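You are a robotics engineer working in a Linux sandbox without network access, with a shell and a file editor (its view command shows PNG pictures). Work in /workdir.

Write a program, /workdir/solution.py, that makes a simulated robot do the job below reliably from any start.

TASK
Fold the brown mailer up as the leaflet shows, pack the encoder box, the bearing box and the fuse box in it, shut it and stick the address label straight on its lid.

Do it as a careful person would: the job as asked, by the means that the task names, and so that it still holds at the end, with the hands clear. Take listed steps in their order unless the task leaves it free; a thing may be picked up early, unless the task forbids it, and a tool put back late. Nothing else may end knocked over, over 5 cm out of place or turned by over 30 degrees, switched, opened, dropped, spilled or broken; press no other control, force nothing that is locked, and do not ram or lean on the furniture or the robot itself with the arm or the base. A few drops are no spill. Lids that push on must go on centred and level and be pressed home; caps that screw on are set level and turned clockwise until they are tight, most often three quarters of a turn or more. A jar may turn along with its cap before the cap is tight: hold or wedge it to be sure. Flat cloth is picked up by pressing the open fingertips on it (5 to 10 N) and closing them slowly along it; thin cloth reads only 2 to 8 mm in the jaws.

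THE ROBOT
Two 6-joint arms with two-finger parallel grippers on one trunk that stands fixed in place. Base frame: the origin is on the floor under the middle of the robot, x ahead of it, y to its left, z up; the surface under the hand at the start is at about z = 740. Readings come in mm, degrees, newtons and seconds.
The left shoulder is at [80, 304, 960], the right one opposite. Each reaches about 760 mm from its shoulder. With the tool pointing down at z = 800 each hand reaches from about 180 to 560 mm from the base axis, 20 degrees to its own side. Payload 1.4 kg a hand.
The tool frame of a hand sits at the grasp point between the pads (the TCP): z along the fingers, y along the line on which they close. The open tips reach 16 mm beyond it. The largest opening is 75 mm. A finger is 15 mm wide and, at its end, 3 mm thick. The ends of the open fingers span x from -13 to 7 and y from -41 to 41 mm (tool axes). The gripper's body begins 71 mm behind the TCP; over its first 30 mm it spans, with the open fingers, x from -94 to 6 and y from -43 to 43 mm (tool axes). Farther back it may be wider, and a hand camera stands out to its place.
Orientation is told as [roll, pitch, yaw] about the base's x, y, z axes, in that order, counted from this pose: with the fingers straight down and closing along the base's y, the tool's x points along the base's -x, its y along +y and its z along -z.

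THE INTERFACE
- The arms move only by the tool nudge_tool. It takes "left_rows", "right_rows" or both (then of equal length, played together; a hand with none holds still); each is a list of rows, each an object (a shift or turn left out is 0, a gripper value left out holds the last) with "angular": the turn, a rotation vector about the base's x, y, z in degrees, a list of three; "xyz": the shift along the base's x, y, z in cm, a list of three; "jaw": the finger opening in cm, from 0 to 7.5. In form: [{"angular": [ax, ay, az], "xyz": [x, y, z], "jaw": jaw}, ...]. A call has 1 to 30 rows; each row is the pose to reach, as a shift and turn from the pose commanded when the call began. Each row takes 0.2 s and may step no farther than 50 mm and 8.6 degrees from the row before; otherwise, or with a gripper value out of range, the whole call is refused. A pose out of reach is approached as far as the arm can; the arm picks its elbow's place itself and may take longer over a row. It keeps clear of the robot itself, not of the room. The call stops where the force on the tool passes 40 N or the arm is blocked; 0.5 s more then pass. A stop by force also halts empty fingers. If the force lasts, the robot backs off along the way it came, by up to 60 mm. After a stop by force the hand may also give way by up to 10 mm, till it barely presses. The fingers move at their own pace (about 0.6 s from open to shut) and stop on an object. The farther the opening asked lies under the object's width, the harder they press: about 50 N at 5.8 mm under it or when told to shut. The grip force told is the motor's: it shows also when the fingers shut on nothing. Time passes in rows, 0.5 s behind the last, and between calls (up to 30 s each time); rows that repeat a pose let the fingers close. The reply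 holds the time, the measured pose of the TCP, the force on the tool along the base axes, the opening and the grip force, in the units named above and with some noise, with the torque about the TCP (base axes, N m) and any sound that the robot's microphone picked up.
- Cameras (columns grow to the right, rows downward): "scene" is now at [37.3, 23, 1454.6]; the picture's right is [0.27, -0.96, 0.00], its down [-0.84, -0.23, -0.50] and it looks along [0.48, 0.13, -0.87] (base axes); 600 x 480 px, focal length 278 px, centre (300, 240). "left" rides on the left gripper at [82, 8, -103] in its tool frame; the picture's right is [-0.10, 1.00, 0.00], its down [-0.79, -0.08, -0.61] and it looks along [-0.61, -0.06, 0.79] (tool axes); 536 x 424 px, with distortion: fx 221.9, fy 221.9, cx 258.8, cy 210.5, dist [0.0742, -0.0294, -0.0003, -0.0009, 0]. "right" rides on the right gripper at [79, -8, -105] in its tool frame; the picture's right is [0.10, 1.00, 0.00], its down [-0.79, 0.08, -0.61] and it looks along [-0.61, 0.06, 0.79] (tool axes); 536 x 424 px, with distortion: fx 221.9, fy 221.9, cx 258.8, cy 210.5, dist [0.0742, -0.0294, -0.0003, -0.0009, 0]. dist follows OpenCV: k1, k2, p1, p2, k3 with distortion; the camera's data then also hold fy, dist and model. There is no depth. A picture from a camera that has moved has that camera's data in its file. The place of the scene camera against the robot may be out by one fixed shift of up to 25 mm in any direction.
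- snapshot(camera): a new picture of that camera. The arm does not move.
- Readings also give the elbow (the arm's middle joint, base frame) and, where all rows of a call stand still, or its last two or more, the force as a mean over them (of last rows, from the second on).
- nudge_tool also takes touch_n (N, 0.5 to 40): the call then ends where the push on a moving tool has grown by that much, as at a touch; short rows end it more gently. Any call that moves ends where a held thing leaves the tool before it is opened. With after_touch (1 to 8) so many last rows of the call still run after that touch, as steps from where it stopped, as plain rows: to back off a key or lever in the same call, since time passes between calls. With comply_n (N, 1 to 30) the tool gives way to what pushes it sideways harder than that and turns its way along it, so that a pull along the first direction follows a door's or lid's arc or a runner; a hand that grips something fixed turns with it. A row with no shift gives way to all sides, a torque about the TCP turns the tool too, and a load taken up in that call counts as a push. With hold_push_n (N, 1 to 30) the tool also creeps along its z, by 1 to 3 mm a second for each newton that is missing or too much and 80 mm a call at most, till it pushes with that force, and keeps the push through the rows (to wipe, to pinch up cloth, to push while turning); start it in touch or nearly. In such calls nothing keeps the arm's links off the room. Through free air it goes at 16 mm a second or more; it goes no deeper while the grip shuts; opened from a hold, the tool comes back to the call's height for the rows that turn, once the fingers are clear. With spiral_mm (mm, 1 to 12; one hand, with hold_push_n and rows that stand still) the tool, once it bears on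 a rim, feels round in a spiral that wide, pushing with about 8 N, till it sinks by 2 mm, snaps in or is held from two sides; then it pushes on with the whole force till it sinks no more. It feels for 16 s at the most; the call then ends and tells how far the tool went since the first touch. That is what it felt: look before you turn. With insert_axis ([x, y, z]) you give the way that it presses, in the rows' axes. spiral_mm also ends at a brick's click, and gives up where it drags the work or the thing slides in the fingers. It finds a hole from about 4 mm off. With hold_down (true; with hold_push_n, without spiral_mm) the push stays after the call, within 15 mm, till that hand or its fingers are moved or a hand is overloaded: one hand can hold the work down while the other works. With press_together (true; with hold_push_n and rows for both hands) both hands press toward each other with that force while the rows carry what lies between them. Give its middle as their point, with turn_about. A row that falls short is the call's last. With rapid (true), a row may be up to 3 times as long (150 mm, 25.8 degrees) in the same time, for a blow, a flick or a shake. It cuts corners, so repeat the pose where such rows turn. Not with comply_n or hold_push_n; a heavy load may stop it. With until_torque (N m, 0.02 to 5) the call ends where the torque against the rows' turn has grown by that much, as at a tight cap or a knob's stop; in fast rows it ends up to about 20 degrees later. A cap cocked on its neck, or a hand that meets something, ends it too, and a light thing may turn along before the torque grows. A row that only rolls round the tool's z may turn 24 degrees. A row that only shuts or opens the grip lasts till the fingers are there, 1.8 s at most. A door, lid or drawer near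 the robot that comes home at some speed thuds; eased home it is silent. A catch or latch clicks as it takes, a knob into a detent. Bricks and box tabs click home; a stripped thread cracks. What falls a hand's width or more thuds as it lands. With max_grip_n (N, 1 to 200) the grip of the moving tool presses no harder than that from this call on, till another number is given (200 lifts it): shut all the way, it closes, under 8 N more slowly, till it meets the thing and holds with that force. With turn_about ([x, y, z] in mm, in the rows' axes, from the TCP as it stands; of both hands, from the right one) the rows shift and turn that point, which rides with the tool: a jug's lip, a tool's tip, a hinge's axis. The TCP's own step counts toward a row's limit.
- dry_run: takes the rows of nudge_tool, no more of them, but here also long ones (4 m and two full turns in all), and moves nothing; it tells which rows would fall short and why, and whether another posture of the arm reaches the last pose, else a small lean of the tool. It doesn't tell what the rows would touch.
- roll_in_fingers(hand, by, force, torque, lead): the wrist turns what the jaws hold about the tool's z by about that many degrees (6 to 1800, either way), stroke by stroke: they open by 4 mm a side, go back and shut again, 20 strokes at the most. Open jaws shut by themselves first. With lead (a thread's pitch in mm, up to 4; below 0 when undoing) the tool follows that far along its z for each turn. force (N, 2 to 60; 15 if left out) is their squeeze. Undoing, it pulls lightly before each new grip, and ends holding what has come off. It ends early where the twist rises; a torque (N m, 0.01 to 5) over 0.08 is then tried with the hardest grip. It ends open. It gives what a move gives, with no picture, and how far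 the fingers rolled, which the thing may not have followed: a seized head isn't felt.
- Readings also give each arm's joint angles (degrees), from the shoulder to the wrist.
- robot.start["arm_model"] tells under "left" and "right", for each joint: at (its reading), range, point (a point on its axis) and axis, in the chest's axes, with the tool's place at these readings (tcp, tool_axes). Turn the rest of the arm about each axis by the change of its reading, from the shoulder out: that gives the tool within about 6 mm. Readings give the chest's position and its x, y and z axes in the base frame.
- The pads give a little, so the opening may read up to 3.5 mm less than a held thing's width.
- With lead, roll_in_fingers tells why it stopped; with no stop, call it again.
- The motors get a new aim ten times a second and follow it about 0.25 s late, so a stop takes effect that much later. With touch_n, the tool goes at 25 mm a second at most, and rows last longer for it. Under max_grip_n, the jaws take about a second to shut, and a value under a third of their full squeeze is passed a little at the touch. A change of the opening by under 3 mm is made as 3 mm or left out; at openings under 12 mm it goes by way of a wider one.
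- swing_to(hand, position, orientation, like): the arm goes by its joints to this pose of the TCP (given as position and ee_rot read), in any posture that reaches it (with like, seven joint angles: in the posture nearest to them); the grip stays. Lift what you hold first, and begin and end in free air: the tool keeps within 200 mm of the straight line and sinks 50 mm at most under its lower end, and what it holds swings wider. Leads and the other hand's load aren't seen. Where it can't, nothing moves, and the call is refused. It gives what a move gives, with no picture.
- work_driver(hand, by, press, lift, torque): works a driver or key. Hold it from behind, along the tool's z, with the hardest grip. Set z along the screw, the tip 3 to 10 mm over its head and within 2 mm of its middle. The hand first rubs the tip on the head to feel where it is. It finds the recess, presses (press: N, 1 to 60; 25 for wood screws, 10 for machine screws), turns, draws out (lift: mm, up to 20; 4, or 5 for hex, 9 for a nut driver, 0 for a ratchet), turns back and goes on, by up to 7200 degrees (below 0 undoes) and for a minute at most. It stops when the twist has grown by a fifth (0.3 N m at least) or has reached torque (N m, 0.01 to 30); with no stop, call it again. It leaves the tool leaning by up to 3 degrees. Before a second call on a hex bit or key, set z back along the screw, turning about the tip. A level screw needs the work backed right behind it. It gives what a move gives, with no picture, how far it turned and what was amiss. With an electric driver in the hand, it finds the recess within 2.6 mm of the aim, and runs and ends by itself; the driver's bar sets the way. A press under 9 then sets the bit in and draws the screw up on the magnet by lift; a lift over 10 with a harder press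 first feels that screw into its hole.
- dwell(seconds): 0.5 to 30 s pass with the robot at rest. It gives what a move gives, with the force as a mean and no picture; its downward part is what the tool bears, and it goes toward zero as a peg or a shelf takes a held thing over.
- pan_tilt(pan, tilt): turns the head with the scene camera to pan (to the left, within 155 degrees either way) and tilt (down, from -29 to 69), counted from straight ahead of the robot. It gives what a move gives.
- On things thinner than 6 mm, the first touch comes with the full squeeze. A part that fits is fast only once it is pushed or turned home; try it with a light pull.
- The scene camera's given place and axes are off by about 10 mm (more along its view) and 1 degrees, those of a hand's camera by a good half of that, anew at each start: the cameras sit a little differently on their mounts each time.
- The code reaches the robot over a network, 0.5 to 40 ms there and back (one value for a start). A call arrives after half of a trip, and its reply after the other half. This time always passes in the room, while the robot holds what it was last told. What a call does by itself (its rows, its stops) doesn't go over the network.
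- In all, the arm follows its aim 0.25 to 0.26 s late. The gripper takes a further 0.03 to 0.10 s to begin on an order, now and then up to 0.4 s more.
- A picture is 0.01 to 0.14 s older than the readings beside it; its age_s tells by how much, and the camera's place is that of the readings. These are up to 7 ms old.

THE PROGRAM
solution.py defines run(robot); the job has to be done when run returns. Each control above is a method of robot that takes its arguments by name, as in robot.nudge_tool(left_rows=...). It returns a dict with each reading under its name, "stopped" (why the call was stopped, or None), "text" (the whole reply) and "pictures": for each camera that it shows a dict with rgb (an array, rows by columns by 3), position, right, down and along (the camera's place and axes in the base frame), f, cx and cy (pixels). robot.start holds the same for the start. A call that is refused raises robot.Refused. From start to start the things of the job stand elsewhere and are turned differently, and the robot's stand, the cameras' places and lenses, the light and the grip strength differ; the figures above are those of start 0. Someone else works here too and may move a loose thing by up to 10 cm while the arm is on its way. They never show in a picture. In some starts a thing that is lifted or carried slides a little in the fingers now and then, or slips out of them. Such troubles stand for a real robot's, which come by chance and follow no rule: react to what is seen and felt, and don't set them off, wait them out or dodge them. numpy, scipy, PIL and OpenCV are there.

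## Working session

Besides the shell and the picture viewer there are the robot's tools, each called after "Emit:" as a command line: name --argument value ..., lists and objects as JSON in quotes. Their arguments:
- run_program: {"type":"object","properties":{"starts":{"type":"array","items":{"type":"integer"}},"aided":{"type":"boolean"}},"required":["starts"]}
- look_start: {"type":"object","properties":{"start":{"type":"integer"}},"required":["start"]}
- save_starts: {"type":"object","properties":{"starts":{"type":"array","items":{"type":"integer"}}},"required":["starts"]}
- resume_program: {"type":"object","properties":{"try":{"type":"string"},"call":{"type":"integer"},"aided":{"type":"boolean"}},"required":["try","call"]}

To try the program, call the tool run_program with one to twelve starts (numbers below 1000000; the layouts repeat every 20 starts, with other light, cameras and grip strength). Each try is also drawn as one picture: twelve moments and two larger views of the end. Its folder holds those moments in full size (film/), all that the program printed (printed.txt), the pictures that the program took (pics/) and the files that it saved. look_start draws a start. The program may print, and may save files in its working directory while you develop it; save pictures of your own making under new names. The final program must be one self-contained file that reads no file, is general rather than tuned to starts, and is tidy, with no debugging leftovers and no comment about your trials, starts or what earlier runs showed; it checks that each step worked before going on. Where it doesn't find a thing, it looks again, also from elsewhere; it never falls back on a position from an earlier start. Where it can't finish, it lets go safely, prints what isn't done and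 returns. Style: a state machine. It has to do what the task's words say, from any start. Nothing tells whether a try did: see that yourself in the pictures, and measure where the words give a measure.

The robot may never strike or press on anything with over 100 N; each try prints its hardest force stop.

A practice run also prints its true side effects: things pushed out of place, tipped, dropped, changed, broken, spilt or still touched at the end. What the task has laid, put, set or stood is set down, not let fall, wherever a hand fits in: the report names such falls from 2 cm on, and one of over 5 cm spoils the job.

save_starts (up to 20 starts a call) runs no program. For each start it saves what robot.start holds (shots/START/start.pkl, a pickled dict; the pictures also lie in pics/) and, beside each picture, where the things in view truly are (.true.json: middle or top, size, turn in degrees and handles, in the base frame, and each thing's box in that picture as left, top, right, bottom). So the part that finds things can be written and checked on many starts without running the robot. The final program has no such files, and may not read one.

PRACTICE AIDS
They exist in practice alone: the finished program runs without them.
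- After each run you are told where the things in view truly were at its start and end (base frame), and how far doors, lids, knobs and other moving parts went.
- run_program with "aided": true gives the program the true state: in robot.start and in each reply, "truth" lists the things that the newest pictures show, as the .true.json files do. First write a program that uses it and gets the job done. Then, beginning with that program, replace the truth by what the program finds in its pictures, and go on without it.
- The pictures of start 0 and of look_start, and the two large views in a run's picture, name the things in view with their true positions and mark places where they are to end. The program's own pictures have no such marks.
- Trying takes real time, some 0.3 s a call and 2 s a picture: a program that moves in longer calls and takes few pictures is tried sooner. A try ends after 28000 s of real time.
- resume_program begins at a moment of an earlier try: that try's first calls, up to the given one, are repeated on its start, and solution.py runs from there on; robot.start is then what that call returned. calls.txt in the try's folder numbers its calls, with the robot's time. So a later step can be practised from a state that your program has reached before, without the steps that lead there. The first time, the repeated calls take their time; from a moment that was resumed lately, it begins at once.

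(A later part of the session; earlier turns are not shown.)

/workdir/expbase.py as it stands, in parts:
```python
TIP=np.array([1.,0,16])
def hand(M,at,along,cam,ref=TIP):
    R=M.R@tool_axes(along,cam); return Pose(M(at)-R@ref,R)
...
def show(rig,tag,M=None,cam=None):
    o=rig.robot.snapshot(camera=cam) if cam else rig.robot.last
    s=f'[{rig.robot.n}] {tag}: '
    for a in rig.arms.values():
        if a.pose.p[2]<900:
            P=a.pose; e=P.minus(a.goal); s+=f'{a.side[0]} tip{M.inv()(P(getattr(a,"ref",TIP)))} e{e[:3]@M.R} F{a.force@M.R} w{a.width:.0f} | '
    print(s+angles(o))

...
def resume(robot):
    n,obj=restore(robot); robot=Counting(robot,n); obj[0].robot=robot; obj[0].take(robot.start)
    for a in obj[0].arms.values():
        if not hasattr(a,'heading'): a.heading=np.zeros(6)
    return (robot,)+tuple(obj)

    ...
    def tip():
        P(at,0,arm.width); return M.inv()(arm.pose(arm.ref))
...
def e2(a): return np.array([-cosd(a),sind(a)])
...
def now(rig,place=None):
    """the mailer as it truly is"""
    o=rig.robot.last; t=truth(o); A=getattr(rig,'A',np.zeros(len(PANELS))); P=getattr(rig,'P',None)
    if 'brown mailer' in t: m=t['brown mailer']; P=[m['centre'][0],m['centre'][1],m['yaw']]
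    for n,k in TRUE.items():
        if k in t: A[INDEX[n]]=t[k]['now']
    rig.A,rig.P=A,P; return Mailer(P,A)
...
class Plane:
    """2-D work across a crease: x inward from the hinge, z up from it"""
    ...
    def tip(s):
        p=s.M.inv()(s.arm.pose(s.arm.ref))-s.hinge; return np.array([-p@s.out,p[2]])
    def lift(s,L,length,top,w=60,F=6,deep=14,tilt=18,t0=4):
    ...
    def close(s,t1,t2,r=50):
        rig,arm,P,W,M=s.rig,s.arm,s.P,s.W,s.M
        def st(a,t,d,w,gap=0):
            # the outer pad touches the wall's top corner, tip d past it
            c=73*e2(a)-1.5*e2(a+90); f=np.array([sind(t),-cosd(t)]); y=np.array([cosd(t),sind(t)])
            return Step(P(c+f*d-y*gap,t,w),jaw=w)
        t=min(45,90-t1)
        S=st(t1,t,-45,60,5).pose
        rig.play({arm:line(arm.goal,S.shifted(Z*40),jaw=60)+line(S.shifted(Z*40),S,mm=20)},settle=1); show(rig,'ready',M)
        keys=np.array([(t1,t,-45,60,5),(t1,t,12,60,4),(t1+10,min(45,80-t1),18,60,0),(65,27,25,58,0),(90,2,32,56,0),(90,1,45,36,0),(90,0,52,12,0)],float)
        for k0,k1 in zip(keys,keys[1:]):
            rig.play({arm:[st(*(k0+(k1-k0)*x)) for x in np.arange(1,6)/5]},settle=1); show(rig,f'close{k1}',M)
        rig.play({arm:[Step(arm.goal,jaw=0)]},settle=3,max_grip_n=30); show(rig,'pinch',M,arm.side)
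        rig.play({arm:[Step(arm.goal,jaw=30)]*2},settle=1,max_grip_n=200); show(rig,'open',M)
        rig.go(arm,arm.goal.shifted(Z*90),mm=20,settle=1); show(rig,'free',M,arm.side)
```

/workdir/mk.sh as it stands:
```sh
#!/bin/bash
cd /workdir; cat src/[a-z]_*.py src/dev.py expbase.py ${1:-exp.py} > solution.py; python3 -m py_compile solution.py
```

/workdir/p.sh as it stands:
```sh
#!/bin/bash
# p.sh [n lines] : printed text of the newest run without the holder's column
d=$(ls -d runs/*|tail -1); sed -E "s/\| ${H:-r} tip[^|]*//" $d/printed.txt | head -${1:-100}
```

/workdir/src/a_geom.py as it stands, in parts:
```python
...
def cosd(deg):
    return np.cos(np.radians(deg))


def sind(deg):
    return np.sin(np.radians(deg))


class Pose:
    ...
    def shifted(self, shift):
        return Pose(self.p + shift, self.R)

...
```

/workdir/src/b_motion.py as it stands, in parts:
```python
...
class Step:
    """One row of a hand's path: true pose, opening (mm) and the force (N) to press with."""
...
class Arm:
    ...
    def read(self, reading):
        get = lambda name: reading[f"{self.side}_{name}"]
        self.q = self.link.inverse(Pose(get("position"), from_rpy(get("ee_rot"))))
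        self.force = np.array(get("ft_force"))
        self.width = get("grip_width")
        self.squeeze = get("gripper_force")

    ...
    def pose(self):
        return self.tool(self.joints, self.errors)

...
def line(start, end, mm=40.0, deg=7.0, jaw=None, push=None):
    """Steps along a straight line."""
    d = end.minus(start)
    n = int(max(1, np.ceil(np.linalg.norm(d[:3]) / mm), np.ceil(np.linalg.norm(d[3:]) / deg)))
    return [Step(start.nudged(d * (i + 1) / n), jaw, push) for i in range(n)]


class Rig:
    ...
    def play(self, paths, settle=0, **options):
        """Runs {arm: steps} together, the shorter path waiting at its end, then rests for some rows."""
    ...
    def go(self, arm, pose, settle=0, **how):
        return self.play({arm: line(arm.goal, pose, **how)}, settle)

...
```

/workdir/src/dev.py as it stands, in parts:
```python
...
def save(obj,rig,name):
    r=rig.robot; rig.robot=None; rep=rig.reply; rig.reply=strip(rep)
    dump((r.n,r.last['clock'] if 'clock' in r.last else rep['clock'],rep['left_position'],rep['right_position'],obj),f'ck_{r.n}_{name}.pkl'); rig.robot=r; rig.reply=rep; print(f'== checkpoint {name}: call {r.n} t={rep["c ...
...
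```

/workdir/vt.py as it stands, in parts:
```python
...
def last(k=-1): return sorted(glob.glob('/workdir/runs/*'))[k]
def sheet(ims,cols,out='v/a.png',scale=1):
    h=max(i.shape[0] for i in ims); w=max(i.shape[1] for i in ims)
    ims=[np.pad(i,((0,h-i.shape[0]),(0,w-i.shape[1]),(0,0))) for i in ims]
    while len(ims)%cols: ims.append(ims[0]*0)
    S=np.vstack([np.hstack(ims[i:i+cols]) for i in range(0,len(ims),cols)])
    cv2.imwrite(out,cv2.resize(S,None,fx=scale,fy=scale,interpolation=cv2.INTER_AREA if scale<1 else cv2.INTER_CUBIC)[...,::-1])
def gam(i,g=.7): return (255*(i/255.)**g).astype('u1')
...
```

Emit:
resume_program --try "030_start4" --call 44 --aided true

```text
start 4: the program ran to its end; ended at 157 s after 48 calls; force stops 0; side effects: parcel is still touched; parcel front is still touched; picture: runs/032_start4/film.png
truly, at the start (base frame, mm): brown mailer middle [381.0, 39.0, 741.0], turned -94.0 degrees; encoder box middle [578.0, 373.0, 748.0], turned 28.0 degrees; brown mailer inside top [385.0, 39.0, 743.0], turned -94.0 degrees; bearing box middle [576.0, 457.0, 748.0], turned 180.0 degrees; fuse box middle [517.0, 258.0, 748.0], turned -120.0 degrees; address label middle [377.0, -287.0, 815.0], turned -67.0 degrees; label feeder middle [420.0, -268.0, 777.0], turned -67.0 degrees; brown mailer right inner wall middle [368.0, -165.0, 741.0], turned to -0.0 degrees (shut 90.0, open 0.0); brown mailer right wall top middle [371.0, -126.0, 741.0], turned to -0.0 degrees (shut 90.0, open 0.0); brown mailer right outer wall middle [373.0, -86.0, 741.0], turned to -0.0 degrees (shut 90.0, open 0.0); brown mailer right front ear middle [293.0, -61.0, 741.0], turned to -0.0 degrees (shut 90.0, open 0.0); brown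 mailer right back ear middle [456.0, -71.0, 741.0], turned to 0.0 degrees (shut 90.0, open 0.0); brown mailer left inner wall middle [394.0, 242.0, 741.0], turned to -0.0 degrees (shut 90.0, open 0.0); brown mailer right lid wing middle [537.0, -74.0, 741.0], turned to 0.0 degrees (shut 90.0, open 0.0)
truly, at the end (base frame, mm): brown mailer middle [379.0, 35.0, 741.0], turned -94.0 degrees; encoder box middle [578.0, 373.0, 748.0], turned 28.0 degrees; brown mailer inside top [383.0, 35.0, 743.0], turned -94.0 degrees; bearing box middle [576.0, 457.0, 748.0], turned 180.0 degrees; fuse box middle [517.0, 258.0, 748.0], turned -120.0 degrees; address label middle [377.0, -287.0, 815.0], turned -67.0 degrees; brown mailer right outer wall middle [371.0, -90.0, 742.0], turned to 0.5 degrees (shut 90.0, open 0.0); brown mailer left inner wall middle [386.0, 147.0, 821.0], turned to 90.0 degrees (shut 90.0, open 0.0); brown mailer right front ear middle [293.0, -65.0, 753.0], turned to 0.9 degrees (shut 90.0, open 0.0); brown mailer right wall top middle [369.0, -129.0, 742.0], turned to -0.0 degrees (shut 90.0, open 0.0); brown mailer left wall top middle [388.0, 174.0, 798.0], turned to 7.3 degrees (shut 90.0, open 0.0); brown mailer right back ear middle [454.0, -75.0, 742.0], turned to 1.4 degrees (shut 90.0, open 0.0); brown mailer left outer wall middle [386.0, 148.0, 769.0], turned to 47.6 degrees (shut 90.0, open 0.0); brown mailer front wall middle [298.0, 40.0, 753.0], turned to 18.0 degrees (shut 90.0, open 0.0); brown mailer back wall middle [462.0, 30.0, 742.0], turned to 0.1 degrees (shut 90.0, open 0.0); brown mailer right inner wall middle [366.0, -168.0, 743.0], turned to -0.0 degrees (shut 90.0, open 0.0)
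truly, parts that move: brown mailer right inner wall turns from 90 (shut) to 0 (open) degrees: -0 at the start, -0 to -0 on the way, -0 at the end; brown mailer right wall top turns from 90 (shut) to 0 (open) degrees: -0 at the start, -0 to -0 on the way, -0 at the end; brown mailer right outer wall turns from 90 (shut) to 0 (open) degrees: -0 at the start, -0 to 0.5 on the way, 0.5 at the end; brown mailer right front ear turns from 90 (shut) to 0 (open) degrees: -0 at the start, -0 to 0.9 on the way, 0.9 at the end; brown mailer right back ear turns from 90 (shut) to 0 (open) degrees: 0 at the start, 0 to 1.4 on the way, 1.4 at the end; brown mailer left inner wall turns from 90 (shut) to 0 (open) degrees: -0 at the start, -0 to 154.5 on the way, 90 at the end; brown mailer right lid wing turns from 90 (shut) to 0 (open) degrees: 0 at the start, 0 to 0.4 on the way, 0.4 at the end; brown mailer left front ear turns from 90 (shut) to 0 (open) degrees: 67.2 at the start, 67.1 to 90 on the way, 80.5 at the end
-132.6   -0.4   58.7] e[-3.2 -0.2 -8.6] F[-2.5  0.5 -0.9] w75 | r tip[ 71.5 -15.   -0.7] e[ 4.4 -5.5  2.4] F[-1.3  1.3 18.8] w70 | M[379, 36, 741] -94 t0 F=19 Lo=56 Lt=5 Li=82 Lfe=67
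[80] free: r tip[ 74.6 -15.7  -0.6] e[ 4.4 -5.5  2.5] F[-1.2  1.7 18. ] w70 | M[379, 36, 741] -94 t0 F=19 Lo=24 Lt=4 Li=82
== checkpoint outer: call 80 t=139.7
[81] ready: l tip[-192.9   -1.1   51. ] e[-1.6 -0.9 -3.8] F[0.8 0.2 2.2] w60 | r tip[ 71.6 -14.1  -0.6] e[ 4.5 -5.6  2.5] F[-2.1  2.4 18.8] w70 | M[379, 35, 741] -94 t0 F=19 Lo=24 Lt=4 Li=82
[82] close[23.7 45.  12.  60.   4. ]: l tip[-150.2   -1.1   15. ] e[-0.1 -0.9 -0.2] F[-0.8 -0.5  2.6] w60 | r tip[ 71.6 -14.1  -0.6] e[ 4.5 -5.6  2.5] F[-1.4  2.  17.4] w70 | M[379, 35, 741] -94 t0 F=19 Lo=26 Lt=7 Li=124 Lfe=67
[83] close[33.7 45.  18.  60.   0. ]: l tip[-139.     0.6   23.8] e[-1.8  0.6 -1.3] F[-2.   4.2 -2.1] w60 | r tip[ 71.6 -14.1  -0.6] e[ 4.5 -5.6  2.5] F[-1.2  1.1 18.2] w70 | M[379, 35, 741] -94 t0 F=19 Lo=32 Lt=6 Li=119 Lfe=67
[84] close[65. 27. 25. 58.  0.]: l tip[-111.6   -0.1   41.7] e[-2.3 -0.3 -0.2] F[-1.6  0.2 -2.3] w57 | r tip[ 71.7 -14.1  -0.7] e[ 4.6 -5.6  2.4] F[-1.6  1.6 18.4] w70 | M[379, 35, 741] -94 t0 F=19 Lo=64 Lt=6 Li=113 Lfe=67
[85] close[90.  2. 32. 56.  0.]: l tip[-91.6  -0.5  40.9] e[-2.8 -0.5  1.1] F[-2.9 -5.   1.3] w57 | r tip[ 71.7 -14.1  -0.7] e[ 4.6 -5.6  2.4] F[-1.2  1.6 17.9] w70 | M[379, 35, 741] -94 t0 F=18 Lo=87 Lt=7 Li=119 Lfe=86
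[86] close[90.  1. 45. 36.  0.]: l tip[-90.5   0.3  31.7] e[-1.5  0.3  5. ] F[-0.2 -0.4  3.6] w36 | r tip[ 71.7 -14.1  -0.7] e[ 4.6 -5.6  2.4] F[-1.1  1.2 18.5] w70 | M[379, 35, 741] -94 t0 F=18 Lo=88 Lt=9 Li=138 Lfe=87
[87] close[90.  0. 52. 12.  0.]: l tip[-91.9   1.   25.9] e[-2.1  1.   6.3] F[1.5 1.8 3. ] w12 | r tip[ 71.7 -14.1  -0.7] e[ 4.6 -5.6  2.4] F[-2.3  1.1 17.9] w70 | M[379, 35, 741] -94 t0 F=18 Lo=87 Lt=20 Li=154 Lfe=87
[89] pinch: l tip[-90.    0.6  26. ] e[-0.3  0.7  6.5] F[-0.1  0.4  8. ] w9 | r tip[ 71.9 -14.2  -0.7] e[ 4.8 -5.7  2.4] F[-2.5  1.4 18. ] w70 | M[379, 35, 741] -94 t0 F=18 Lo=90 Lt=20 Li=154 Lfe=90
[90] open: l tip[-88.9   0.6  21. ] e[0.7 0.7 1.5] F[1.4 1.7 2. ] w30 | r tip[ 71.9 -14.2  -0.7] e[ 4.8 -5.7  2.4] F[-1.1  1.5 18.5] w70 | M[379, 35, 741] -94 t0 F=18 Lo=81 Lt=12 Li=150 Lfe=80
[92] free: l tip[-89.5  -0.  110.7] e[0.2 0.  1.2] F[-1.8 -1.1 -2.1] w30 | r tip[ 72.  -14.3  -0.6] e[ 4.9 -5.8  2.4] F[-1.5  1.3 16.9] w70 | M[379, 35, 741] -94 t0 F=18 Lo=48 Lt=7 Li=90 Rfe=1 Rbe=1
== checkpoint closed: call 92 t=156.7
```

```bash
cd /workdir && ./p.sh 42 | cut -c1-220; python3 vt.py . 60 95 2 1
```

```text
restored /workdir/runs/030_start4/ck_44_ear.pkl 0.2
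[45] over ear: l tip[-85.1 -85.7  24.7] e[-0.1 -4.   0.2] F[-3.  -3.7  1.3] w50 | M[380, 38, 741] -93 t0 Lfe=67
[46] pinched: l tip[-85.6 -80.5  25.2] e[-0.6  1.   0.7] F[ 0.7  3.8 -2.1] w29 | M[380, 38, 741] -93 t0 Lfe=71
[47] wall6 load[ 0.2 -0.2  0.2]: l tip[-85.  -66.9  33.5] e[ 0.   3.2 -1.5] F[-0.8 -5.  -0.3] w3 | M[380, 38, 742] -93 t0 F=5 Lfe=90
[48] wall12 load[ 0.4 -0.7  0.7]: l tip[-85.  -53.1  37.8] e[ 0.1  3.3 -3. ] F[-2.1 -8.4  2.3] w3 | M[380, 38, 741] -93 t0 F=24 Lfe=90
[49] free: l tip[-65.7  33.   59.5] e[ 18.4  55.5 -31.6] F[-1.  -5.6  0.7] w30 | M[380, 38, 741] -93 t0 F=5 Lfe=67
[50] over ear: l tip[-85.6 -82.9  26.3] e[-0.6 -3.7 -1.1] F[-3.9 -2.9  1.4] w50 | M[380, 38, 741] -93 t0 F=5 Lfe=67
[51] pinched: l tip[-85.9 -78.3  26.9] e[-0.9  0.8 -0.7] F[ 1.4  3.7 -2.1] w28 | M[380, 38, 741] -93 t0 F=5 Lfe=71
[52] wall6 load[ 0.2 -0.3  0.6]: l tip[-84.8 -60.9  36. ] e[ 0.2  3.7 -2.1] F[-1.6 -5.4  0.8] w2 | M[380, 37, 742] -93 t0 F=13 Lfe=90
[53] wall12 load[ 0.3 -0.7  1.2]: l tip[-84.4 -44.1  38.3] e[ 0.6  3.2 -3.7] F[-2.7 -8.3  2.4] w2 | M[380, 37, 741] -93 t0 F=36 Lfe=90
[54] free: l tip[-60.6  57.3  43.9] e[ 23.3  70.1 -48.3] F[1.2 2.5 0.2] w30 | M[380, 37, 741] -93 t0 F=12
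[55] over ear: l tip[-87.3 -82.2  28.8] e[-2.3 -6.5 -2.2] F[-2.9 -2.5  0.8] w50 | M[380, 37, 741] -93 t0 F=12 Lfe=67
[56] pinched: l tip[-85.9 -75.   31.5] e[-0.8  0.5  0.5] F[ 0.1 -0.2 -2.1] w24 | M[380, 37, 741] -93 t0 F=11 Lfe=76
[57] wall6 load[ 0.3 -0.3  0.6]: l tip[-85.6 -56.   38.3] e[-0.5  2.9 -2. ] F[-2.3 -4.5 -0.5] w2 | M[380, 37, 742] -93 t0 F=26 Lfe=90
[58] wall12 load[ 0.6 -0.8  1.1]: l tip[-84.9 -37.2  38.8] e[ 0.2  2.9 -2.7] F[ -3.6 -11.1   3.4] w2 | M[380, 37, 741] -94 t0 F=51 Lfe=90
[59] free: l tip[-53.2  82.7  20.9] e[ 30.6  87.5 -70.9] F[ 0.4 -0.5  0.2] w30 | M[380, 37, 741] -94 t0 F=19
== checkpoint wall: call 59 t=106.9
[62] down: l tip[-245.3    2.6   -3.1] e[-0.9  2.5 -0.5] F[-0.6  0.6  6.2] w46 | M[380, 36, 741] -94 t0 F=19
[63] edge: l tip[-241.4    1.8   -4. ] e[-1.9  1.7 -1.4] F[-6.4  4.3 -0.8] w46 | M[380, 36, 741] -94 t0 F=19
[64] lift24: l tip[-235.8    0.8   25.5] e[-0.3  0.8 -1.8] F[-5.6 -0.3 -1.8] w46 | M[380, 36, 741] -94 t0 F=19 Lt=11 Li=11
[65] lift52: l tip[-220.1    1.2   50.2] e[-5.6  1.2 -6.2] F[-4.2 -0.5 -0.6] w46 | M[380, 36, 741] -94 t0 F=19 Lt=16 Li=28 Lfe=67
[66] lift89: l tip[-198.6    1.7   65.3] e[-25.6   1.6   3.5] F[-5.7  3.   8.3] w46 | M[380, 36, 741] -94 t0 F=19 Lt=6 Li=60 Lfe=67
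[67] lift125: l tip[-128.8    3.4   52.3] e[5.4 3.4 5. ] F[-1.   0.   2.1] w46 | M[380, 36, 741] -94 t0 F=19 Lt=12 Li=116 Lfe=67
[68] lift162: l tip[-108.4    3.5   19.5] e[3.2 3.3 1.5] F[0.1 0.7 2.5] w45 | M[380, 36, 741] -94 t0 F=19 Lt=11 Li=152 Lfe=67
[69] lift168: l tip[-107.7    3.    13.8] e[2.1 2.9 1.8] F[ 0.1 -1.2  4. ] w45 | M[380, 36, 741] -94 t0 F=19 Lt=14 Li=154 Lfe=67
[71] free: l tip[-139.3   -2.3  112.8] e[-1.  -1.3  0.3] F[ 1.  -1.1 -2.1] w46 | M[380, 36, 741] -94 t0 F=19 Lo=1 Li=82 Lfe=67
== checkpoint inner: call 71 t=126.7
[73] down: l tip[-172.6    1.5   -3. ] e[ 1.9  1.4 -0.1] F[0.5 0.  6.5] w75 | M[380, 36, 741] -94 t0 F=19 Lo=1 Lt=4 Li=82 Lfe=67
[74] edge: l tip[-169.2    0.    -4.1] e[ 0.5 -0.1 -1.5] F[-3.9  2.  -0.7] w75 | M[380, 36, 741] -94 t0 F=19 Lo=1 Lt=4 Li=82 Lfe=67
[75] lift24: l tip[-162.     0.    26.7] e[ 0.6 -0.  -3.5] F[-6.5  0.6 -1.7] w75 | M[380, 36, 741] -94 t0 F=19 Lo=23 Lt=5 Li=82 Lfe=67
[76] lift53: l tip[-137.3   -0.4   55.6] e[ 0.6 -0.4 -7.6] F[-2.4  0.9 -1.2] w75 | M[380, 36, 741] -94 t0 F=19 Lo=52 Lt=5 Li=82 Lfe=67
[77] lift60: l tip[-132.6   -0.4   58.7] e[-3.2 -0.2 -8.6] F[-2.5  0.5 -0.9] w75 | M[379, 36, 741] -94 t0 F=19 Lo=56 Lt=5 Li=82 Lfe=67
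[80] free: r tip[ 74.6 -15.7  -0.6] e[ 4.4 -5.5  2.5] F[-1.2  1.7 18. ] w70 | M[379, 36, 741] -94 t0 F=19 Lo=24 Lt=4 Li=82
== checkpoint outer: call 80 t=139.7
[81] ready: l tip[-192.9   -1.1   51. ] e[-1.6 -0.9 -3.8] F[0.8 0.2 2.2] w60 | M[379, 35, 741] -94 t0 F=19 Lo=24 Lt=4 Li=82
[82] close[23.7 45.  12.  60.   4. ]: l tip[-150.2   -1.1   15. ] e[-0.1 -0.9 -0.2] F[-0.8 -0.5  2.6] w60 | M[379, 35, 741] -94 t0 F=19 Lo=26 Lt=7 Li=124 Lfe=67
[83] close[33.7 45.  18.  60.   0. ]: l tip[-139.     0.6   23.8] e[-1.8  0.6 -1.3] F[-2.   4.2 -2.1] w60 | M[379, 35, 741] -94 t0 F=19 Lo=32 Lt=6 Li=119 Lfe=67
[84] close[65. 27. 25. 58.  0.]: l tip[-111.6   -0.1   41.7] e[-2.3 -0.3 -0.2] F[-1.6  0.2 -2.3] w57 | M[379, 35, 741] -94 t0 F=19 Lo=64 Lt=6 Li=113 Lfe=67
[85] close[90.  2. 32. 56.  0.]: l tip[-91.6  -0.5  40.9] e[-2.8 -0.5  1.1] F[-2.9 -5.   1.3] w57 | M[379, 35, 741] -94 t0 F=18 Lo=87 Lt=7 Li=119 Lfe=86
[86] close[90.  1. 45. 36.  0.]: l tip[-90.5   0.3  31.7] e[-1.5  0.3  5. ] F[-0.2 -0.4  3.6] w36 | M[379, 35, 741] -94 t0 F=18 Lo=88 Lt=9 Li=138 Lfe=87
[87] close[90.  0. 52. 12.  0.]: l tip[-91.9   1.   25.9] e[-2.1  1.   6.3] F[1.5 1.8 3. ] w12 | M[379, 35, 741] -94 t0 F=18 Lo=87 Lt=20 Li=154 Lfe=87
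[89] pinch: l tip[-90.    0.6  26. ] e[-0.3  0.7  6.5] F[-0.1  0.4  8. ] w9 | M[379, 35, 741] -94 t0 F=18 Lo=90 Lt=20 Li=154 Lfe=90
1
```

View /workdir/v/a.png

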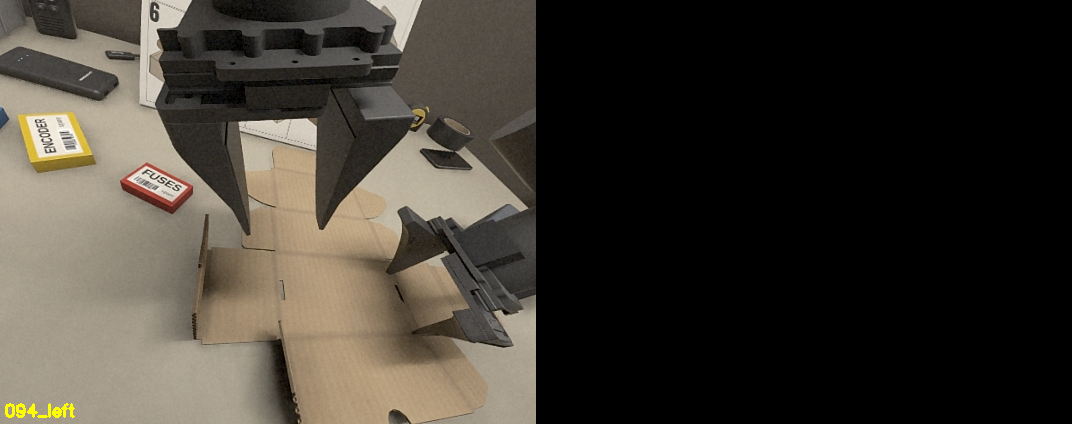

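```bash
cd /workdir && python3 - <<'E'
s=open('expbase.py').read()
s=s.replace("""        rig.play({arm:[Step(arm.goal,jaw=0)]},settle=3,max_grip_n=30); show(rig,'pinch',M,arm.side)
""","""        if r==0: return st
        rig.play({arm:[Step(arm.goal,jaw=0)]},settle=3,max_grip_n=30); show(rig,'pinch',M,arm.side)
""")
s=s.replace("if a.pose.p[2]<900:","if a.pose.p[2]<900 and not getattr(a,'holding',0):")
open('expbase.py','w').write(s)
E
cat > exp.py <<'E'
def run(robot):
    robot,rig,M=resume(robot); L,R=rig.left,rig.right; R.holding=1
    m=now(rig); p=Plane(rig,L,m.pose,[-88.2,0],-X); st=p.close(m['outer',-1],m['top',-1]+m['inner',-1],0)
    save((rig,M),rig,'v')
    S=L.goal
    rig.play({L:[Step(S,jaw=0)]},settle=6,max_grip_n=12); show(rig,f'pinch {L.squeeze}',M)
    for n in (10,18,26):
        rig.play({L:[Step(L.pose.shifted(-Z*2),push=-Z*n)]},settle=3); show(rig,f'push{n} {L.squeeze}',M)
    show(rig,'',M,'left')
    rig.play({L:[Step(S,jaw=16)]},settle=4,max_grip_n=200); show(rig,'open',M)
    def P(z,b,v): 
        L.ref=TIP; return hand(m.pose,[-85,v,z],[0,-sind(b),-cosd(b)],-Y)
    rig.go(L,P(30,20,-28),mm=10,deg=4,settle=1); show(rig,'tilted',M,'left')
    for z in (20,14,8,2):
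        rig.go(L,P(z,20,-28),mm=3,settle=1); show(rig,f'z{z}',M)
    for n in (10,20):
        rig.play({L:[Step(P(3,20,-28),push=-Z*n)]},settle=3); show(rig,f'push{n}',M)
    rig.play({L:[Step(L.goal,jaw=0,push=-Z*15)]},settle=6,max_grip_n=20); show(rig,f'pinch {L.squeeze}',M,'left')
    rig.play({L:[Step(L.goal,jaw=30)]*2},settle=1,max_grip_n=200); show(rig,'open',M)
    rig.go(L,L.goal.shifted(Z*120),mm=20,settle=1); show(rig,'free',M,'left')
E
./mk.sh
```

```text
(no output)
```

Emit:
resume_program --try "032_start4" --call 80 --aided true

```text
start 4: the program ran to its end; ended at 174 s after 26 calls; force stops 1, the hardest at 40 N; side effects: parcel is still touched; picture: runs/033_start4/film.png
truly, at the start (base frame, mm): brown mailer middle [381.0, 39.0, 741.0], turned -94.0 degrees; encoder box middle [578.0, 373.0, 748.0], turned 28.0 degrees; brown mailer inside top [385.0, 39.0, 743.0], turned -94.0 degrees; bearing box middle [576.0, 457.0, 748.0], turned 180.0 degrees; fuse box middle [517.0, 258.0, 748.0], turned -120.0 degrees; address label middle [377.0, -287.0, 815.0], turned -67.0 degrees; label feeder middle [420.0, -268.0, 777.0], turned -67.0 degrees; brown mailer right inner wall middle [368.0, -165.0, 741.0], turned to -0.0 degrees (shut 90.0, open 0.0); brown mailer right wall top middle [371.0, -126.0, 741.0], turned to -0.0 degrees (shut 90.0, open 0.0); brown mailer right outer wall middle [373.0, -86.0, 741.0], turned to -0.0 degrees (shut 90.0, open 0.0); brown mailer right front ear middle [293.0, -61.0, 741.0], turned to -0.0 degrees (shut 90.0, open 0.0); brown mailer right back ear middle [456.0, -71.0, 741.0], turned to 0.0 degrees (shut 90.0, open 0.0); brown mailer left inner wall middle [394.0,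 242.0, 741.0], turned to -0.0 degrees (shut 90.0, open 0.0); brown mailer right lid wing middle [537.0, -74.0, 741.0], turned to 0.0 degrees (shut 90.0, open 0.0)
truly, at the end (base frame, mm): brown mailer middle [377.0, 36.0, 742.0], turned -93.0 degrees; encoder box middle [578.0, 373.0, 748.0], turned 28.0 degrees; brown mailer inside top [381.0, 36.0, 743.0], turned -93.0 degrees; bearing box middle [576.0, 457.0, 748.0], turned 180.0 degrees; fuse box middle [517.0, 258.0, 748.0], turned -120.0 degrees; address label middle [377.0, -287.0, 815.0], turned -67.0 degrees; brown mailer right outer wall middle [371.0, -89.0, 742.0], turned to 0.3 degrees (shut 90.0, open 0.0); brown mailer left inner wall middle [383.0, 141.0, 819.0], turned to 93.9 degrees (shut 90.0, open 0.0); brown mailer right front ear middle [292.0, -65.0, 753.0], turned to 1.2 degrees (shut 90.0, open 0.0); brown mailer right wall top middle [368.0, -129.0, 742.0], turned to 0.1 degrees (shut 90.0, open 0.0); brown mailer left wall top middle [385.0, 172.0, 801.0], turned to 10.7 degrees (shut 90.0, open 0.0); brown mailer right back ear middle [453.0, -74.0, 742.0], turned to 1.0 degrees (shut 90.0, open 0.0); brown mailer left outer wall middle [383.0, 147.0, 770.0], turned to 50.7 degrees (shut 90.0, open 0.0); brown mailer front wall middle [297.0, 40.0, 753.0], turned to 18.2 degrees (shut 90.0, open 0.0); brown mailer back wall middle [460.0, 31.0, 742.0], turned to 0.1 degrees (shut 90.0, open 0.0); brown mailer right inner wall middle [366.0, -168.0, 742.0], turned to 0.0 degrees (shut 90.0, open 0.0)
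truly, parts that move: brown mailer right inner wall turns from 90 (shut) to 0 (open) degrees: -0 at the start, -0 to -0 on the way, 0 at the end; brown mailer right wall top turns from 90 (shut) to 0 (open) degrees: -0 at the start, -0 to 0.1 on the way, 0.1 at the end; brown mailer right outer wall turns from 90 (shut) to 0 (open) degrees: -0 at the start, -0 to 3 on the way, 0.3 at the end; brown mailer right front ear turns from 90 (shut) to 0 (open) degrees: -0 at the start, -0 to 1.2 on the way, 1.2 at the end; brown mailer right back ear turns from 90 (shut) to 0 (open) degrees: 0 at the start, 0 to 2.8 on the way, 1 at the end; brown mailer left inner wall turns from 90 (shut) to 0 (open) degrees: -0 at the start, -0 to 154.5 on the way, 93.9 at the end; brown mailer right lid wing turns from 90 (shut) to 0 (open) degrees: 0 at the start, 0 to 0.4 on the way, 0.4 at the end; brown mailer left front ear turns from 90 (shut) to 0 (open) degrees: 67.2 at the start, 67.1 to 91.3 on the way, 67.2 at the end
741] -94 t0 F=18 Lo=89 Lt=20 Li=154 Lfe=89
== checkpoint v: call 87 t=152.4
[88] pinch 21.2: l tip[-86.5  -0.8  24.5] e[0.1 1.  5. ] F[0.1 0.8 7.5] w10 | M[379, 35, 741] -94 t0 F=18 Lo=91 Lt=20 Li=154 Lfe=90
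[89] push10 20.9: l tip[-86.5  -0.9  25. ] e[ 0.  -0.1  2.5] F[ 0.2 -1.2 12.3] w10 | M[379, 35, 741] -94 t0 F=18 Lo=91 Lt=20 Li=154 Lfe=90
[90] push18 21.2: l tip[-86.1  -0.8  25.7] e[0.4 0.1 2.7] F[-0.4 -0.5 18. ] w9 | M[379, 35, 741] -94 t0 F=18 Lo=91 Lt=22 Li=152 Lfe=91
[91] push26 19.4: l tip[-86.5  -0.7  26. ] e[-0.4  0.1  2.4] F[-1.5 -4.2 26.8] w9 | M[379, 35, 741] -94 t0 F=18 Lo=92 Lt=29 Li=147 Lfe=91
[92] : l tip[-86.5  -0.7  26. ] e[-0.4  0.1  2.4] F[-1.5 -4.2 26.8] w9 | M[379, 35, 741] -94 t0 F=18 Lo=92 Lt=29 Li=147 Lfe=91
call cut short: stopped in row 2 (left hand): the force on the tool passed its limit at 40 N (the readings are from after the stop); the commanded pose is now the measured one []
[93] open: l tip[-87.    2.   -1.1] e[0. 0. 0.] F[ 0.3 -0.7  2.3] w16 | M[379, 35, 741] -94 t0 F=18 Lo=86 Lt=20 Li=153 Lfe=85
[95] tilted: l tip[-84.  -22.   24.6] e[-2.2  7.3 -5.2] F[-2.2 -6.5 -0.6] w16 | M[379, 35, 746] -94 t3 F=18 Lo=81 Lt=20 Li=154 Lfe=80 Ro=3 Rfe=1 Rbe=3
[96] z20: l tip[-84.5 -26.3  16.7] e[-2.6  3.2 -3.2] F[-0.4  0.3  2.4] w16 | M[378, 36, 742] -93 t0 F=18 Lo=84 Lt=20 Li=154 Lfe=83 Rfe=1 Rbe=1
[97] z14: l tip[-84.1 -26.7  16. ] e[-2.2  2.9  2. ] F[-1.6 -6.1  4.2] w16 | M[377, 36, 741] -93 t0 F=18 Lo=84 Lt=20 Li=154 Lfe=83 Rfe=1 Rbe=1
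[98] z8: l tip[-84.2 -26.7  16.3] e[-2.4  3.   8.3] F[-0.4  0.4  6.2] w16 | M[377, 36, 741] -93 t0 F=18 Lo=84 Lt=20 Li=154 Lfe=83 Rfe=1 Rbe=1
[99] z2: l tip[-83.5 -26.7  16.4] e[-1.7  2.9 14.5] F[-1.2 -0.6  9.1] w16 | M[377, 36, 741] -93 t0 F=18 Lo=84 Lt=20 Li=154 Lfe=83 Rfe=1 Rbe=1
[100] push10: l tip[-83.4 -26.4  17.1] e[-1.5  3.2 14.2] F[-2.2 -3.9 17.8] w16 | M[377, 36, 742] -93 t0 F=18 Lo=84 Lt=20 Li=154 Lfe=83 Rfe=1 Rbe=1
[101] push20: l tip[-84.1 -26.4  18. ] e[-2.2  3.2 15.1] F[-1.9 -4.  29.6] w16 | M[377, 36, 742] -93 t0 F=18 Lo=84 Lt=21 Li=154 Lfe=83 Rfe=1 Rbe=1
[103] pinch 21.2: l tip[-81.7 -26.2  17.4] e[ 0.2  3.4 14.5] F[-1.3 -4.9 24.9] w12 | M[378, 36, 742] -93 t0 F=18 Lo=87 Lt=20 Li=154 Lfe=86 Rfe=1 Rbe=1
[104] open: l tip[-86.7 -24.6  13.4] e[-4.6  4.8 10.5] F[-2.9 -3.   6.2] w30 | M[378, 36, 741] -93 t0 F=18 Lo=77 Lt=25 Li=146 Lfe=77 Rfe=1 Rbe=1
[106] free: l tip[-77.7  -9.1 113.3] e[ 3.8 19.2 -9.2] F[ 0.4 -0.6 -2.7] w30 | M[377, 36, 742] -93 t0 F=18 Lo=51 Lt=11 Li=94 Rfe=1 Rbe=1
```

```bash
cd /workdir && ls runs/033_start4/pics | tail -8 | tr '\n' ' '; python3 - <<'E'
from vt import *
fs=sorted(glob.glob(last()+'/pics/*left.png'))[-4:-1]
sheet([gam(cv2.imread(f)[::-1,::-1,::-1],.55)[100:400,130:430] for f in fs],3,scale=1.7)
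E
```

```text
120_left.json 120_left.png 123_left.json 123_left.png 132_left.json 132_left.png 136_left.json 136_left.png 
```

View /workdir/v/a.png

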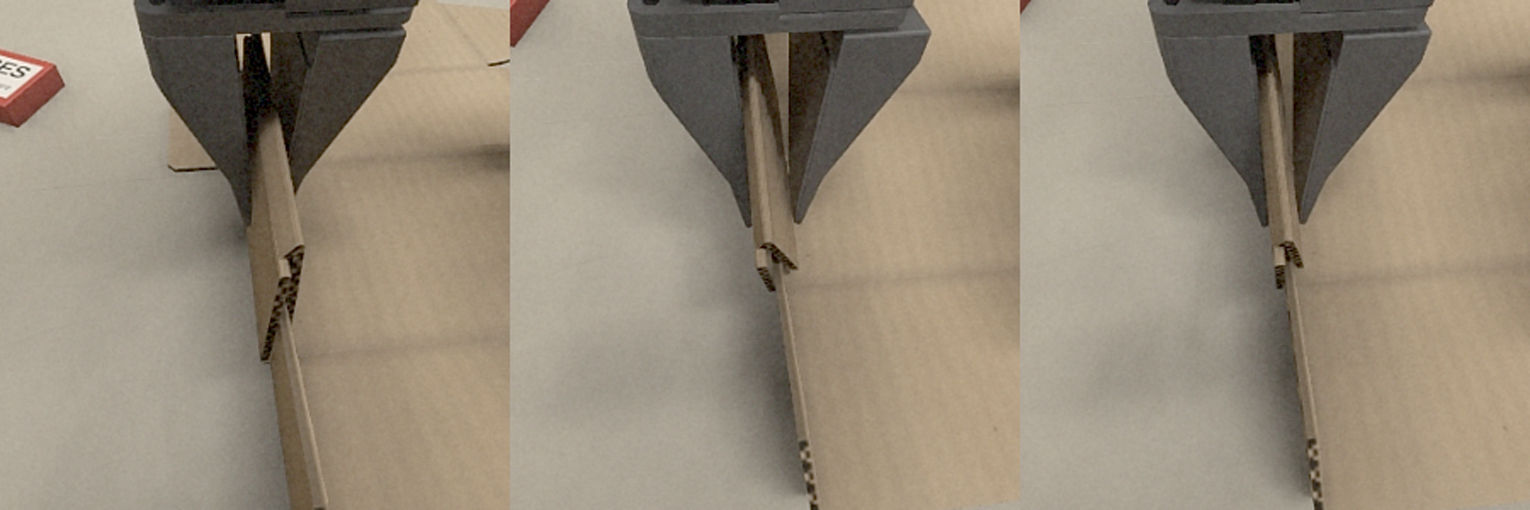

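```bash
cd /workdir && cat >> expbase.py <<'E'
    def grab(s,L,w,F=6,t0=4,high=95):
        rig,arm,P,W,M=s.rig,s.arm,s.P,s.W,s.M; z0=-1.2
        at=lambda r,z:P((-r,z),t0,w)
        rig.play({arm:line(arm.goal,at(L+14,high),jaw=w)+line(at(L+14,high),at(L+5,12),mm=25)},settle=1)
        rig.play({arm:line(arm.goal,at(L+5,z0),mm=5)+[Step(at(L+5,z0),push=W((0,-4)))]},settle=1); show(rig,'down',M)
        rig.play({arm:[Step(at(L+2,z0),push=W((F*.5,-4)))]+[Step(at(L,z0),push=W((F,-k))) for k in (3,2,1)]},settle=1); show(rig,'edge',M)
        return np.clip(s.tip()[0]+L,-3,6)
    def curl(s,keys,w=45):
        rig,arm,P,W,M=s.rig,s.arm,s.P,s.W,s.M; n=lambda a:e2(a+90)
        inw=s.grab(151.3,w)
        def st(t1,t2,deep,t,F):
            a=t1+t2
            return Step(P(73*e2(t1)+(78.3-deep-inw)*e2(a)-1.3*n(a),t,w),push=W(-e2(a)*F+n(a)*min(a/25,1)*.7))
        keys=np.array([(0,0,0,4,6)]+keys,float)
        for k0,k1 in zip(keys,keys[1:]):
            rig.play({arm:[st(*(k0+(k1-k0)*x)) for x in np.arange(1,6)/5]},settle=1); show(rig,f'curl{k1}',M)
E
cat > exp.py <<'E'
def run(robot):
    robot,rig,M=resume(robot); L,R=rig.left,rig.right; R.holding=1
    rig.go(L,L.goal.shifted(M.R@[-100,0,40]))
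    p=Plane(rig,L,now(rig).pose,[-88.2,0],-X)
    p.curl([(3,18,0,4,4),(12,30,0,4,2.5),(20,45,0,4,1.5),(18,65,0,6,1),(8,85,3,8,1),(0,110,14,14,.5),(0,140,18,18,0),(0,166,18,18,0)])
    rig.go(L,L.goal.shifted(M.R@[-30,0,100]),mm=20,settle=1); show(rig,'free',M)
    save((rig,M),rig,'inner')
    m=now(rig); p=Plane(rig,L,m.pose,[-88.2,0],-X); p.lift(74.5+7*cosd(m['top',-1]),93,60,w=75,t0=6)
    rig.go(L,L.goal.shifted(M.R@[-50,0,-10]),mm=12); rig.go(L,L.goal.shifted(M.R@[-20,0,80]),settle=1); show(rig,'free',M)
    save((rig,M),rig,'outer')
    m=now(rig); p=Plane(rig,L,m.pose,[-88.2,0],-X); p.close(m['outer',-1],m['top',-1]+m['inner',-1])
    save((rig,M),rig,'closed')
E
./mk.sh
```

```text
(no output)
```

Emit:
resume_program --try "030_start4" --call 44 --aided true

```text
start 4: the program ran to its end; ended at 126 s after 33 calls; force stops 0; side effects: parcel is still touched; parcel front is still touched; picture: runs/034_start4/film.png
truly, at the start (base frame, mm): brown mailer middle [381.0, 39.0, 741.0], turned -94.0 degrees; encoder box middle [578.0, 373.0, 748.0], turned 28.0 degrees; brown mailer inside top [385.0, 39.0, 743.0], turned -94.0 degrees; bearing box middle [576.0, 457.0, 748.0], turned 180.0 degrees; fuse box middle [517.0, 258.0, 748.0], turned -120.0 degrees; address label middle [377.0, -287.0, 815.0], turned -67.0 degrees; label feeder middle [420.0, -268.0, 777.0], turned -67.0 degrees; brown mailer right inner wall middle [368.0, -165.0, 741.0], turned to -0.0 degrees (shut 90.0, open 0.0); brown mailer right wall top middle [371.0, -126.0, 741.0], turned to -0.0 degrees (shut 90.0, open 0.0); brown mailer right outer wall middle [373.0, -86.0, 741.0], turned to -0.0 degrees (shut 90.0, open 0.0); brown mailer right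 front ear middle [293.0, -61.0, 741.0], turned to -0.0 degrees (shut 90.0, open 0.0); brown mailer right back ear middle [456.0, -71.0, 741.0], turned to 0.0 degrees (shut 90.0, open 0.0); brown mailer left inner wall middle [394.0, 242.0, 741.0], turned to -0.0 degrees (shut 90.0, open 0.0); brown mailer right lid wing middle [537.0, -74.0, 741.0], turned to 0.0 degrees (shut 90.0, open 0.0)
truly, at the end (base frame, mm): brown mailer middle [379.0, 37.0, 741.0], turned -93.0 degrees; encoder box middle [578.0, 373.0, 748.0], turned 28.0 degrees; brown mailer inside top [383.0, 37.0, 743.0], turned -93.0 degrees; bearing box middle [576.0, 457.0, 748.0], turned 180.0 degrees; fuse box middle [517.0, 258.0, 748.0], turned -120.0 degrees; address label middle [377.0, -287.0, 815.0], turned -67.0 degrees; brown mailer right outer wall middle [373.0, -88.0, 742.0], turned to 0.3 degrees (shut 90.0, open 0.0); brown mailer right front ear middle [293.0, -64.0, 742.0], turned to 0.5 degrees (shut 90.0, open 0.0); brown mailer right wall top middle [371.0, -128.0, 742.0], turned to -0.0 degrees (shut 90.0, open 0.0); brown mailer right back ear middle [455.0, -72.0, 742.0], turned to 0.4 degrees (shut 90.0, open 0.0); brown mailer front wall middle [297.0, 41.0, 741.0], turned to 0.0 degrees (shut 90.0, open 0.0); brown mailer back wall middle [462.0, 33.0, 742.0], turned to 0.0 degrees (shut 90.0, open 0.0); brown mailer right inner wall middle [369.0, -166.0, 742.0], turned to -0.0 degrees (shut 90.0, open 0.0); brown mailer left outer wall middle [386.0, 162.0, 742.0], turned to -0.0 degrees (shut 90.0, open 0.0); brown mailer left front ear middle [303.0, 134.0, 760.0], turned to 67.1 degrees (shut 90.0, open 0.0); brown mailer left wall top middle [388.0, 202.0, 742.0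], turned to 0.3 degrees (shut 90.0, open 0.0)
truly, parts that move: brown mailer right inner wall turns from 90 (shut) to 0 (open) degrees: -0 at the start, -0 to -0 on the way, -0 at the end; brown mailer right wall top turns from 90 (shut) to 0 (open) degrees: -0 at the start, -0 to -0 on the way, -0 at the end; brown mailer right outer wall turns from 90 (shut) to 0 (open) degrees: -0 at the start, -0 to 0.3 on the way, 0.3 at the end; brown mailer right front ear turns from 90 (shut) to 0 (open) degrees: -0 at the start, -0 to 0.5 on the way, 0.5 at the end; brown mailer right back ear turns from 90 (shut) to 0 (open) degrees: 0 at the start, 0 to 0.5 on the way, 0.4 at the end; brown mailer left inner wall turns from 90 (shut) to 0 (open) degrees: -0 at the start, -0 to 0.6 on the way, 0.6 at the end; brown mailer right lid wing turns from 90 (shut) to 0 (open) degrees: 0 at the start, 0 to 0.4 on the way, 0.4 at the end; brown mailer left front ear turns from 90 (shut) to 0 (open) degrees: 67.2 at the start, 67.1 to 67.2 on the way, 67.1 at the end
1.7] F[-1.6  1.1  1.8] w45 | M[380, 38, 741] -93 t0 Lfe=67
[54] curl[  0.  110.   14.   14.    0.5]: l tip[-137.7    1.3   60. ] e[ 2.1  1.1 -0.9] F[1.  0.2 1.4] w45 | M[380, 38, 741] -93 t0 Lfe=67
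[55] curl[  0. 140.  18.  18.   0.]: l tip[-114.4    2.4   38.5] e[ 0.2  2.3 -0.8] F[-0.9  0.4  1.8] w45 | M[380, 38, 741] -93 t0 Lfe=67
[56] curl[  0. 166.  18.  18.   0.]: l tip[-100.9    1.3   13.9] e[ 0.4  1.3 -0.8] F[-1.4 -0.3  1.7] w45 | M[380, 38, 741] -93 t0 Lfe=67
[57] free: l tip[-129.2   -5.   116.2] e[ 1.2 -2.3  1.4] F[ 1.1 -1.1 -2.7] w45 | M[380, 38, 741] -93 t0 Lfe=67
== checkpoint inner: call 57 t=96.0
[59] down: l tip[-174.2   -2.9   -0. ] e[ 0.5 -2.6  2.8] F[ 0.1 -1.9  6. ] w75 | M[379, 38, 741] -93 t0 Lfe=67
[60] edge: l tip[-170.7   -3.5   -0.7] e[-0.7 -3.1  1.5] F[-5.3 -0.4  3.9] w75 | M[379, 38, 741] -93 t0 Lfe=67
[61] lift24: l tip[-139.3    2.2   27.3] e[23.   2.  -0.8] F[-1.2 -0.8 -2.8] w75 | M[379, 38, 741] -93 t0 Lfe=67
[62] lift53: l tip[-122.9    0.2   54.4] e[14.5  0.1 -8.2] F[-0.6  1.4 -2.4] w75 | M[379, 38, 741] -93 t0 Lfe=67
[63] lift60: l tip[-122.6    0.8   59.1] e[ 6.5  0.6 -8.1] F[ 0.6 -1.6 -2.5] w75 | M[379, 38, 741] -93 t0 Lfe=67
[65] free: M[379, 38, 741] -93 t0 
== checkpoint outer: call 65 t=108.7
[66] ready: l tip[-200.2   -0.8   22.4] e[-3.2 -0.5 -3. ] F[-0.2  0.4  2. ] w60 | M[379, 38, 741] -93 t0 
[67] close[-0. 45. 12. 60.  4.]: l tip[-170.2   -2.3    2.5] e[-14.5  -0.5  16.7] F[-8.5 -1.3 12.6] w60 | M[379, 38, 741] -93 t0 Lfe=67
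[68] close[10. 45. 18. 60.  0.]: l tip[-158.6    0.8    0.4] e[-10.4   1.1   3.3] F[-5.9  5.2  0.9] w60 | M[379, 37, 741] -93 t0 Lfe=67
[69] close[65. 27. 25. 58.  0.]: l tip[-106.3   -2.9   41.9] e[ 2.6 -2.8  0.2] F[-0.8  0.3 -2.1] w57 | M[379, 37, 741] -93 t0 Lfe=67
[70] close[90.  2. 32. 56.  0.]: l tip[-88.2  -3.   39.3] e[ 0.2 -2.9 -0. ] F[-2.6 -4.8  0.3] w57 | M[379, 37, 741] -93 t0 Lfe=67
[71] close[90.  1. 45. 36.  0.]: l tip[-86.2   2.5  29. ] e[2.5 2.3 2.6] F[0.5 0.  3. ] w36 | M[379, 37, 741] -93 t0 Lfe=67
[72] close[90.  0. 52. 12.  0.]: l tip[-87.5   1.7  21.1] e[2.  1.5 1.7] F[2.1 1.7 0.5] w12 | M[379, 37, 741] -93 t0 Lfe=67
[74] pinch: l tip[-89.4  -1.6  20. ] e[ 0.3 -1.6  0.5] F[-1.2 -5.5 -0.3] w0 | M[379, 37, 741] -93 t0 Lfe=67
[75] open: l tip[-89.4   0.3  20.1] e[0.3 0.3 0.7] F[-1.5 -2.   0.5] w30 | M[379, 37, 741] -93 t0 Lfe=67
[77] free: l tip[-89.4  -0.8 111.5] e[ 0.2 -0.7  2. ] F[-0.8 -0.6 -3.2] w30 | M[379, 37, 741] -93 t0 Lfe=67
== checkpoint closed: call 77 t=125.9
```

```bash
cd /workdir && ./p.sh 14 | cut -c1-200
```

```text
restored /workdir/runs/030_start4/ck_44_ear.pkl 0.2
[47] down: l tip[-242.1    2.    -0.5] e[2.2 1.9 2.4] F[0.4 1.  5.9] w45 | M[380, 38, 741] -93 t0 
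[48] edge: l tip[-241.1    1.5   -0.8] e[-1.5  1.4  1.7] F[-5.5 -0.2  2.9] w45 | M[380, 38, 741] -93 t0 
[49] curl[ 3. 18.  0.  4.  4.]: l tip[-219.1   -2.4   27.9] e[16.  -2.2 -0.7] F[-0.3 -0.4 -3.1] w45 | M[380, 38, 741] -93 t0 
[50] curl[12.  30.   0.   4.   2.5]: l tip[-207.2   -1.3   63.7] e[11.6 -1.1 -1.3] F[-0.1 -1.3 -2.7] w45 | M[380, 38, 741] -93 t0 Lfe=67
[51] curl[20.  45.   0.   4.   1.5]: l tip[-183.2   -2.3   92.9] e[ 7.9 -2.  -1.7] F[-0.7 -0.4 -2.3] w45 | M[380, 38, 741] -93 t0 Lfe=67
[52] curl[18. 65.  0.  6.  1.]: l tip[-164.9    0.1   98.3] e[ 3.6  0.1 -1.8] F[-0.7 -2.9 -1.8] w45 | M[380, 38, 741] -93 t0 Lfe=67
[53] curl[ 8. 85.  3.  8.  1.]: l tip[-155.7    2.4   83.7] e[ 1.9  2.3 -1.7] F[-1.6  1.1  1.8] w45 | M[380, 38, 741] -93 t0 Lfe=67
[54] curl[  0.  110.   14.   14.    0.5]: l tip[-137.7    1.3   60. ] e[ 2.1  1.1 -0.9] F[1.  0.2 1.4] w45 | M[380, 38, 741] -93 t0 Lfe=67
[55] curl[  0. 140.  18.  18.   0.]: l tip[-114.4    2.4   38.5] e[ 0.2  2.3 -0.8] F[-0.9  0.4  1.8] w45 | M[380, 38, 741] -93 t0 Lfe=67
[56] curl[  0. 166.  18.  18.   0.]: l tip[-100.9    1.3   13.9] e[ 0.4  1.3 -0.8] F[-1.4 -0.3  1.7] w45 | M[380, 38, 741] -93 t0 Lfe=67
[57] free: l tip[-129.2   -5.   116.2] e[ 1.2 -2.3  1.4] F[ 1.1 -1.1 -2.7] w45 | M[380, 38, 741] -93 t0 Lfe=67
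== checkpoint inner: call 57 t=96.0
[59] down: l tip[-174.2   -2.9   -0. ] e[ 0.5 -2.6  2.8] F[ 0.1 -1.9  6. ] w75 | M[379, 38, 741] -93 t0 Lfe=67
```

```bash
cd /workdir && python3 - <<'E'
s=open('expbase.py').read()
i=s.index('    def grab(')
s=s[:i]+s[i:].replace('L+5','L+7').replace("[Step(at(L+2,z0),push=W((F*.5,-4)))]","[Step(at(L+4,z0),push=W((F*.4,-3))),Step(at(L+1,z0),push=W((F*.7,-3)))]")
open('expbase.py','w').write(s)
s=open('exp.py').read()
s=s.replace("now(rig).pose,[-88.2,0]","now(rig).pose,[-88.2,-22]")
s=s.replace("""    m=now(rig); p=Plane(rig,L,m.pose,[-88.2,0],-X); p.lift""","""    if now(rig)['top',-1]<30: return
    m=now(rig); p=Plane(rig,L,m.pose,[-88.2,0],-X); p.lift""")
open('exp.py','w').write(s)
E
./mk.sh
```

```text
(no output)
```

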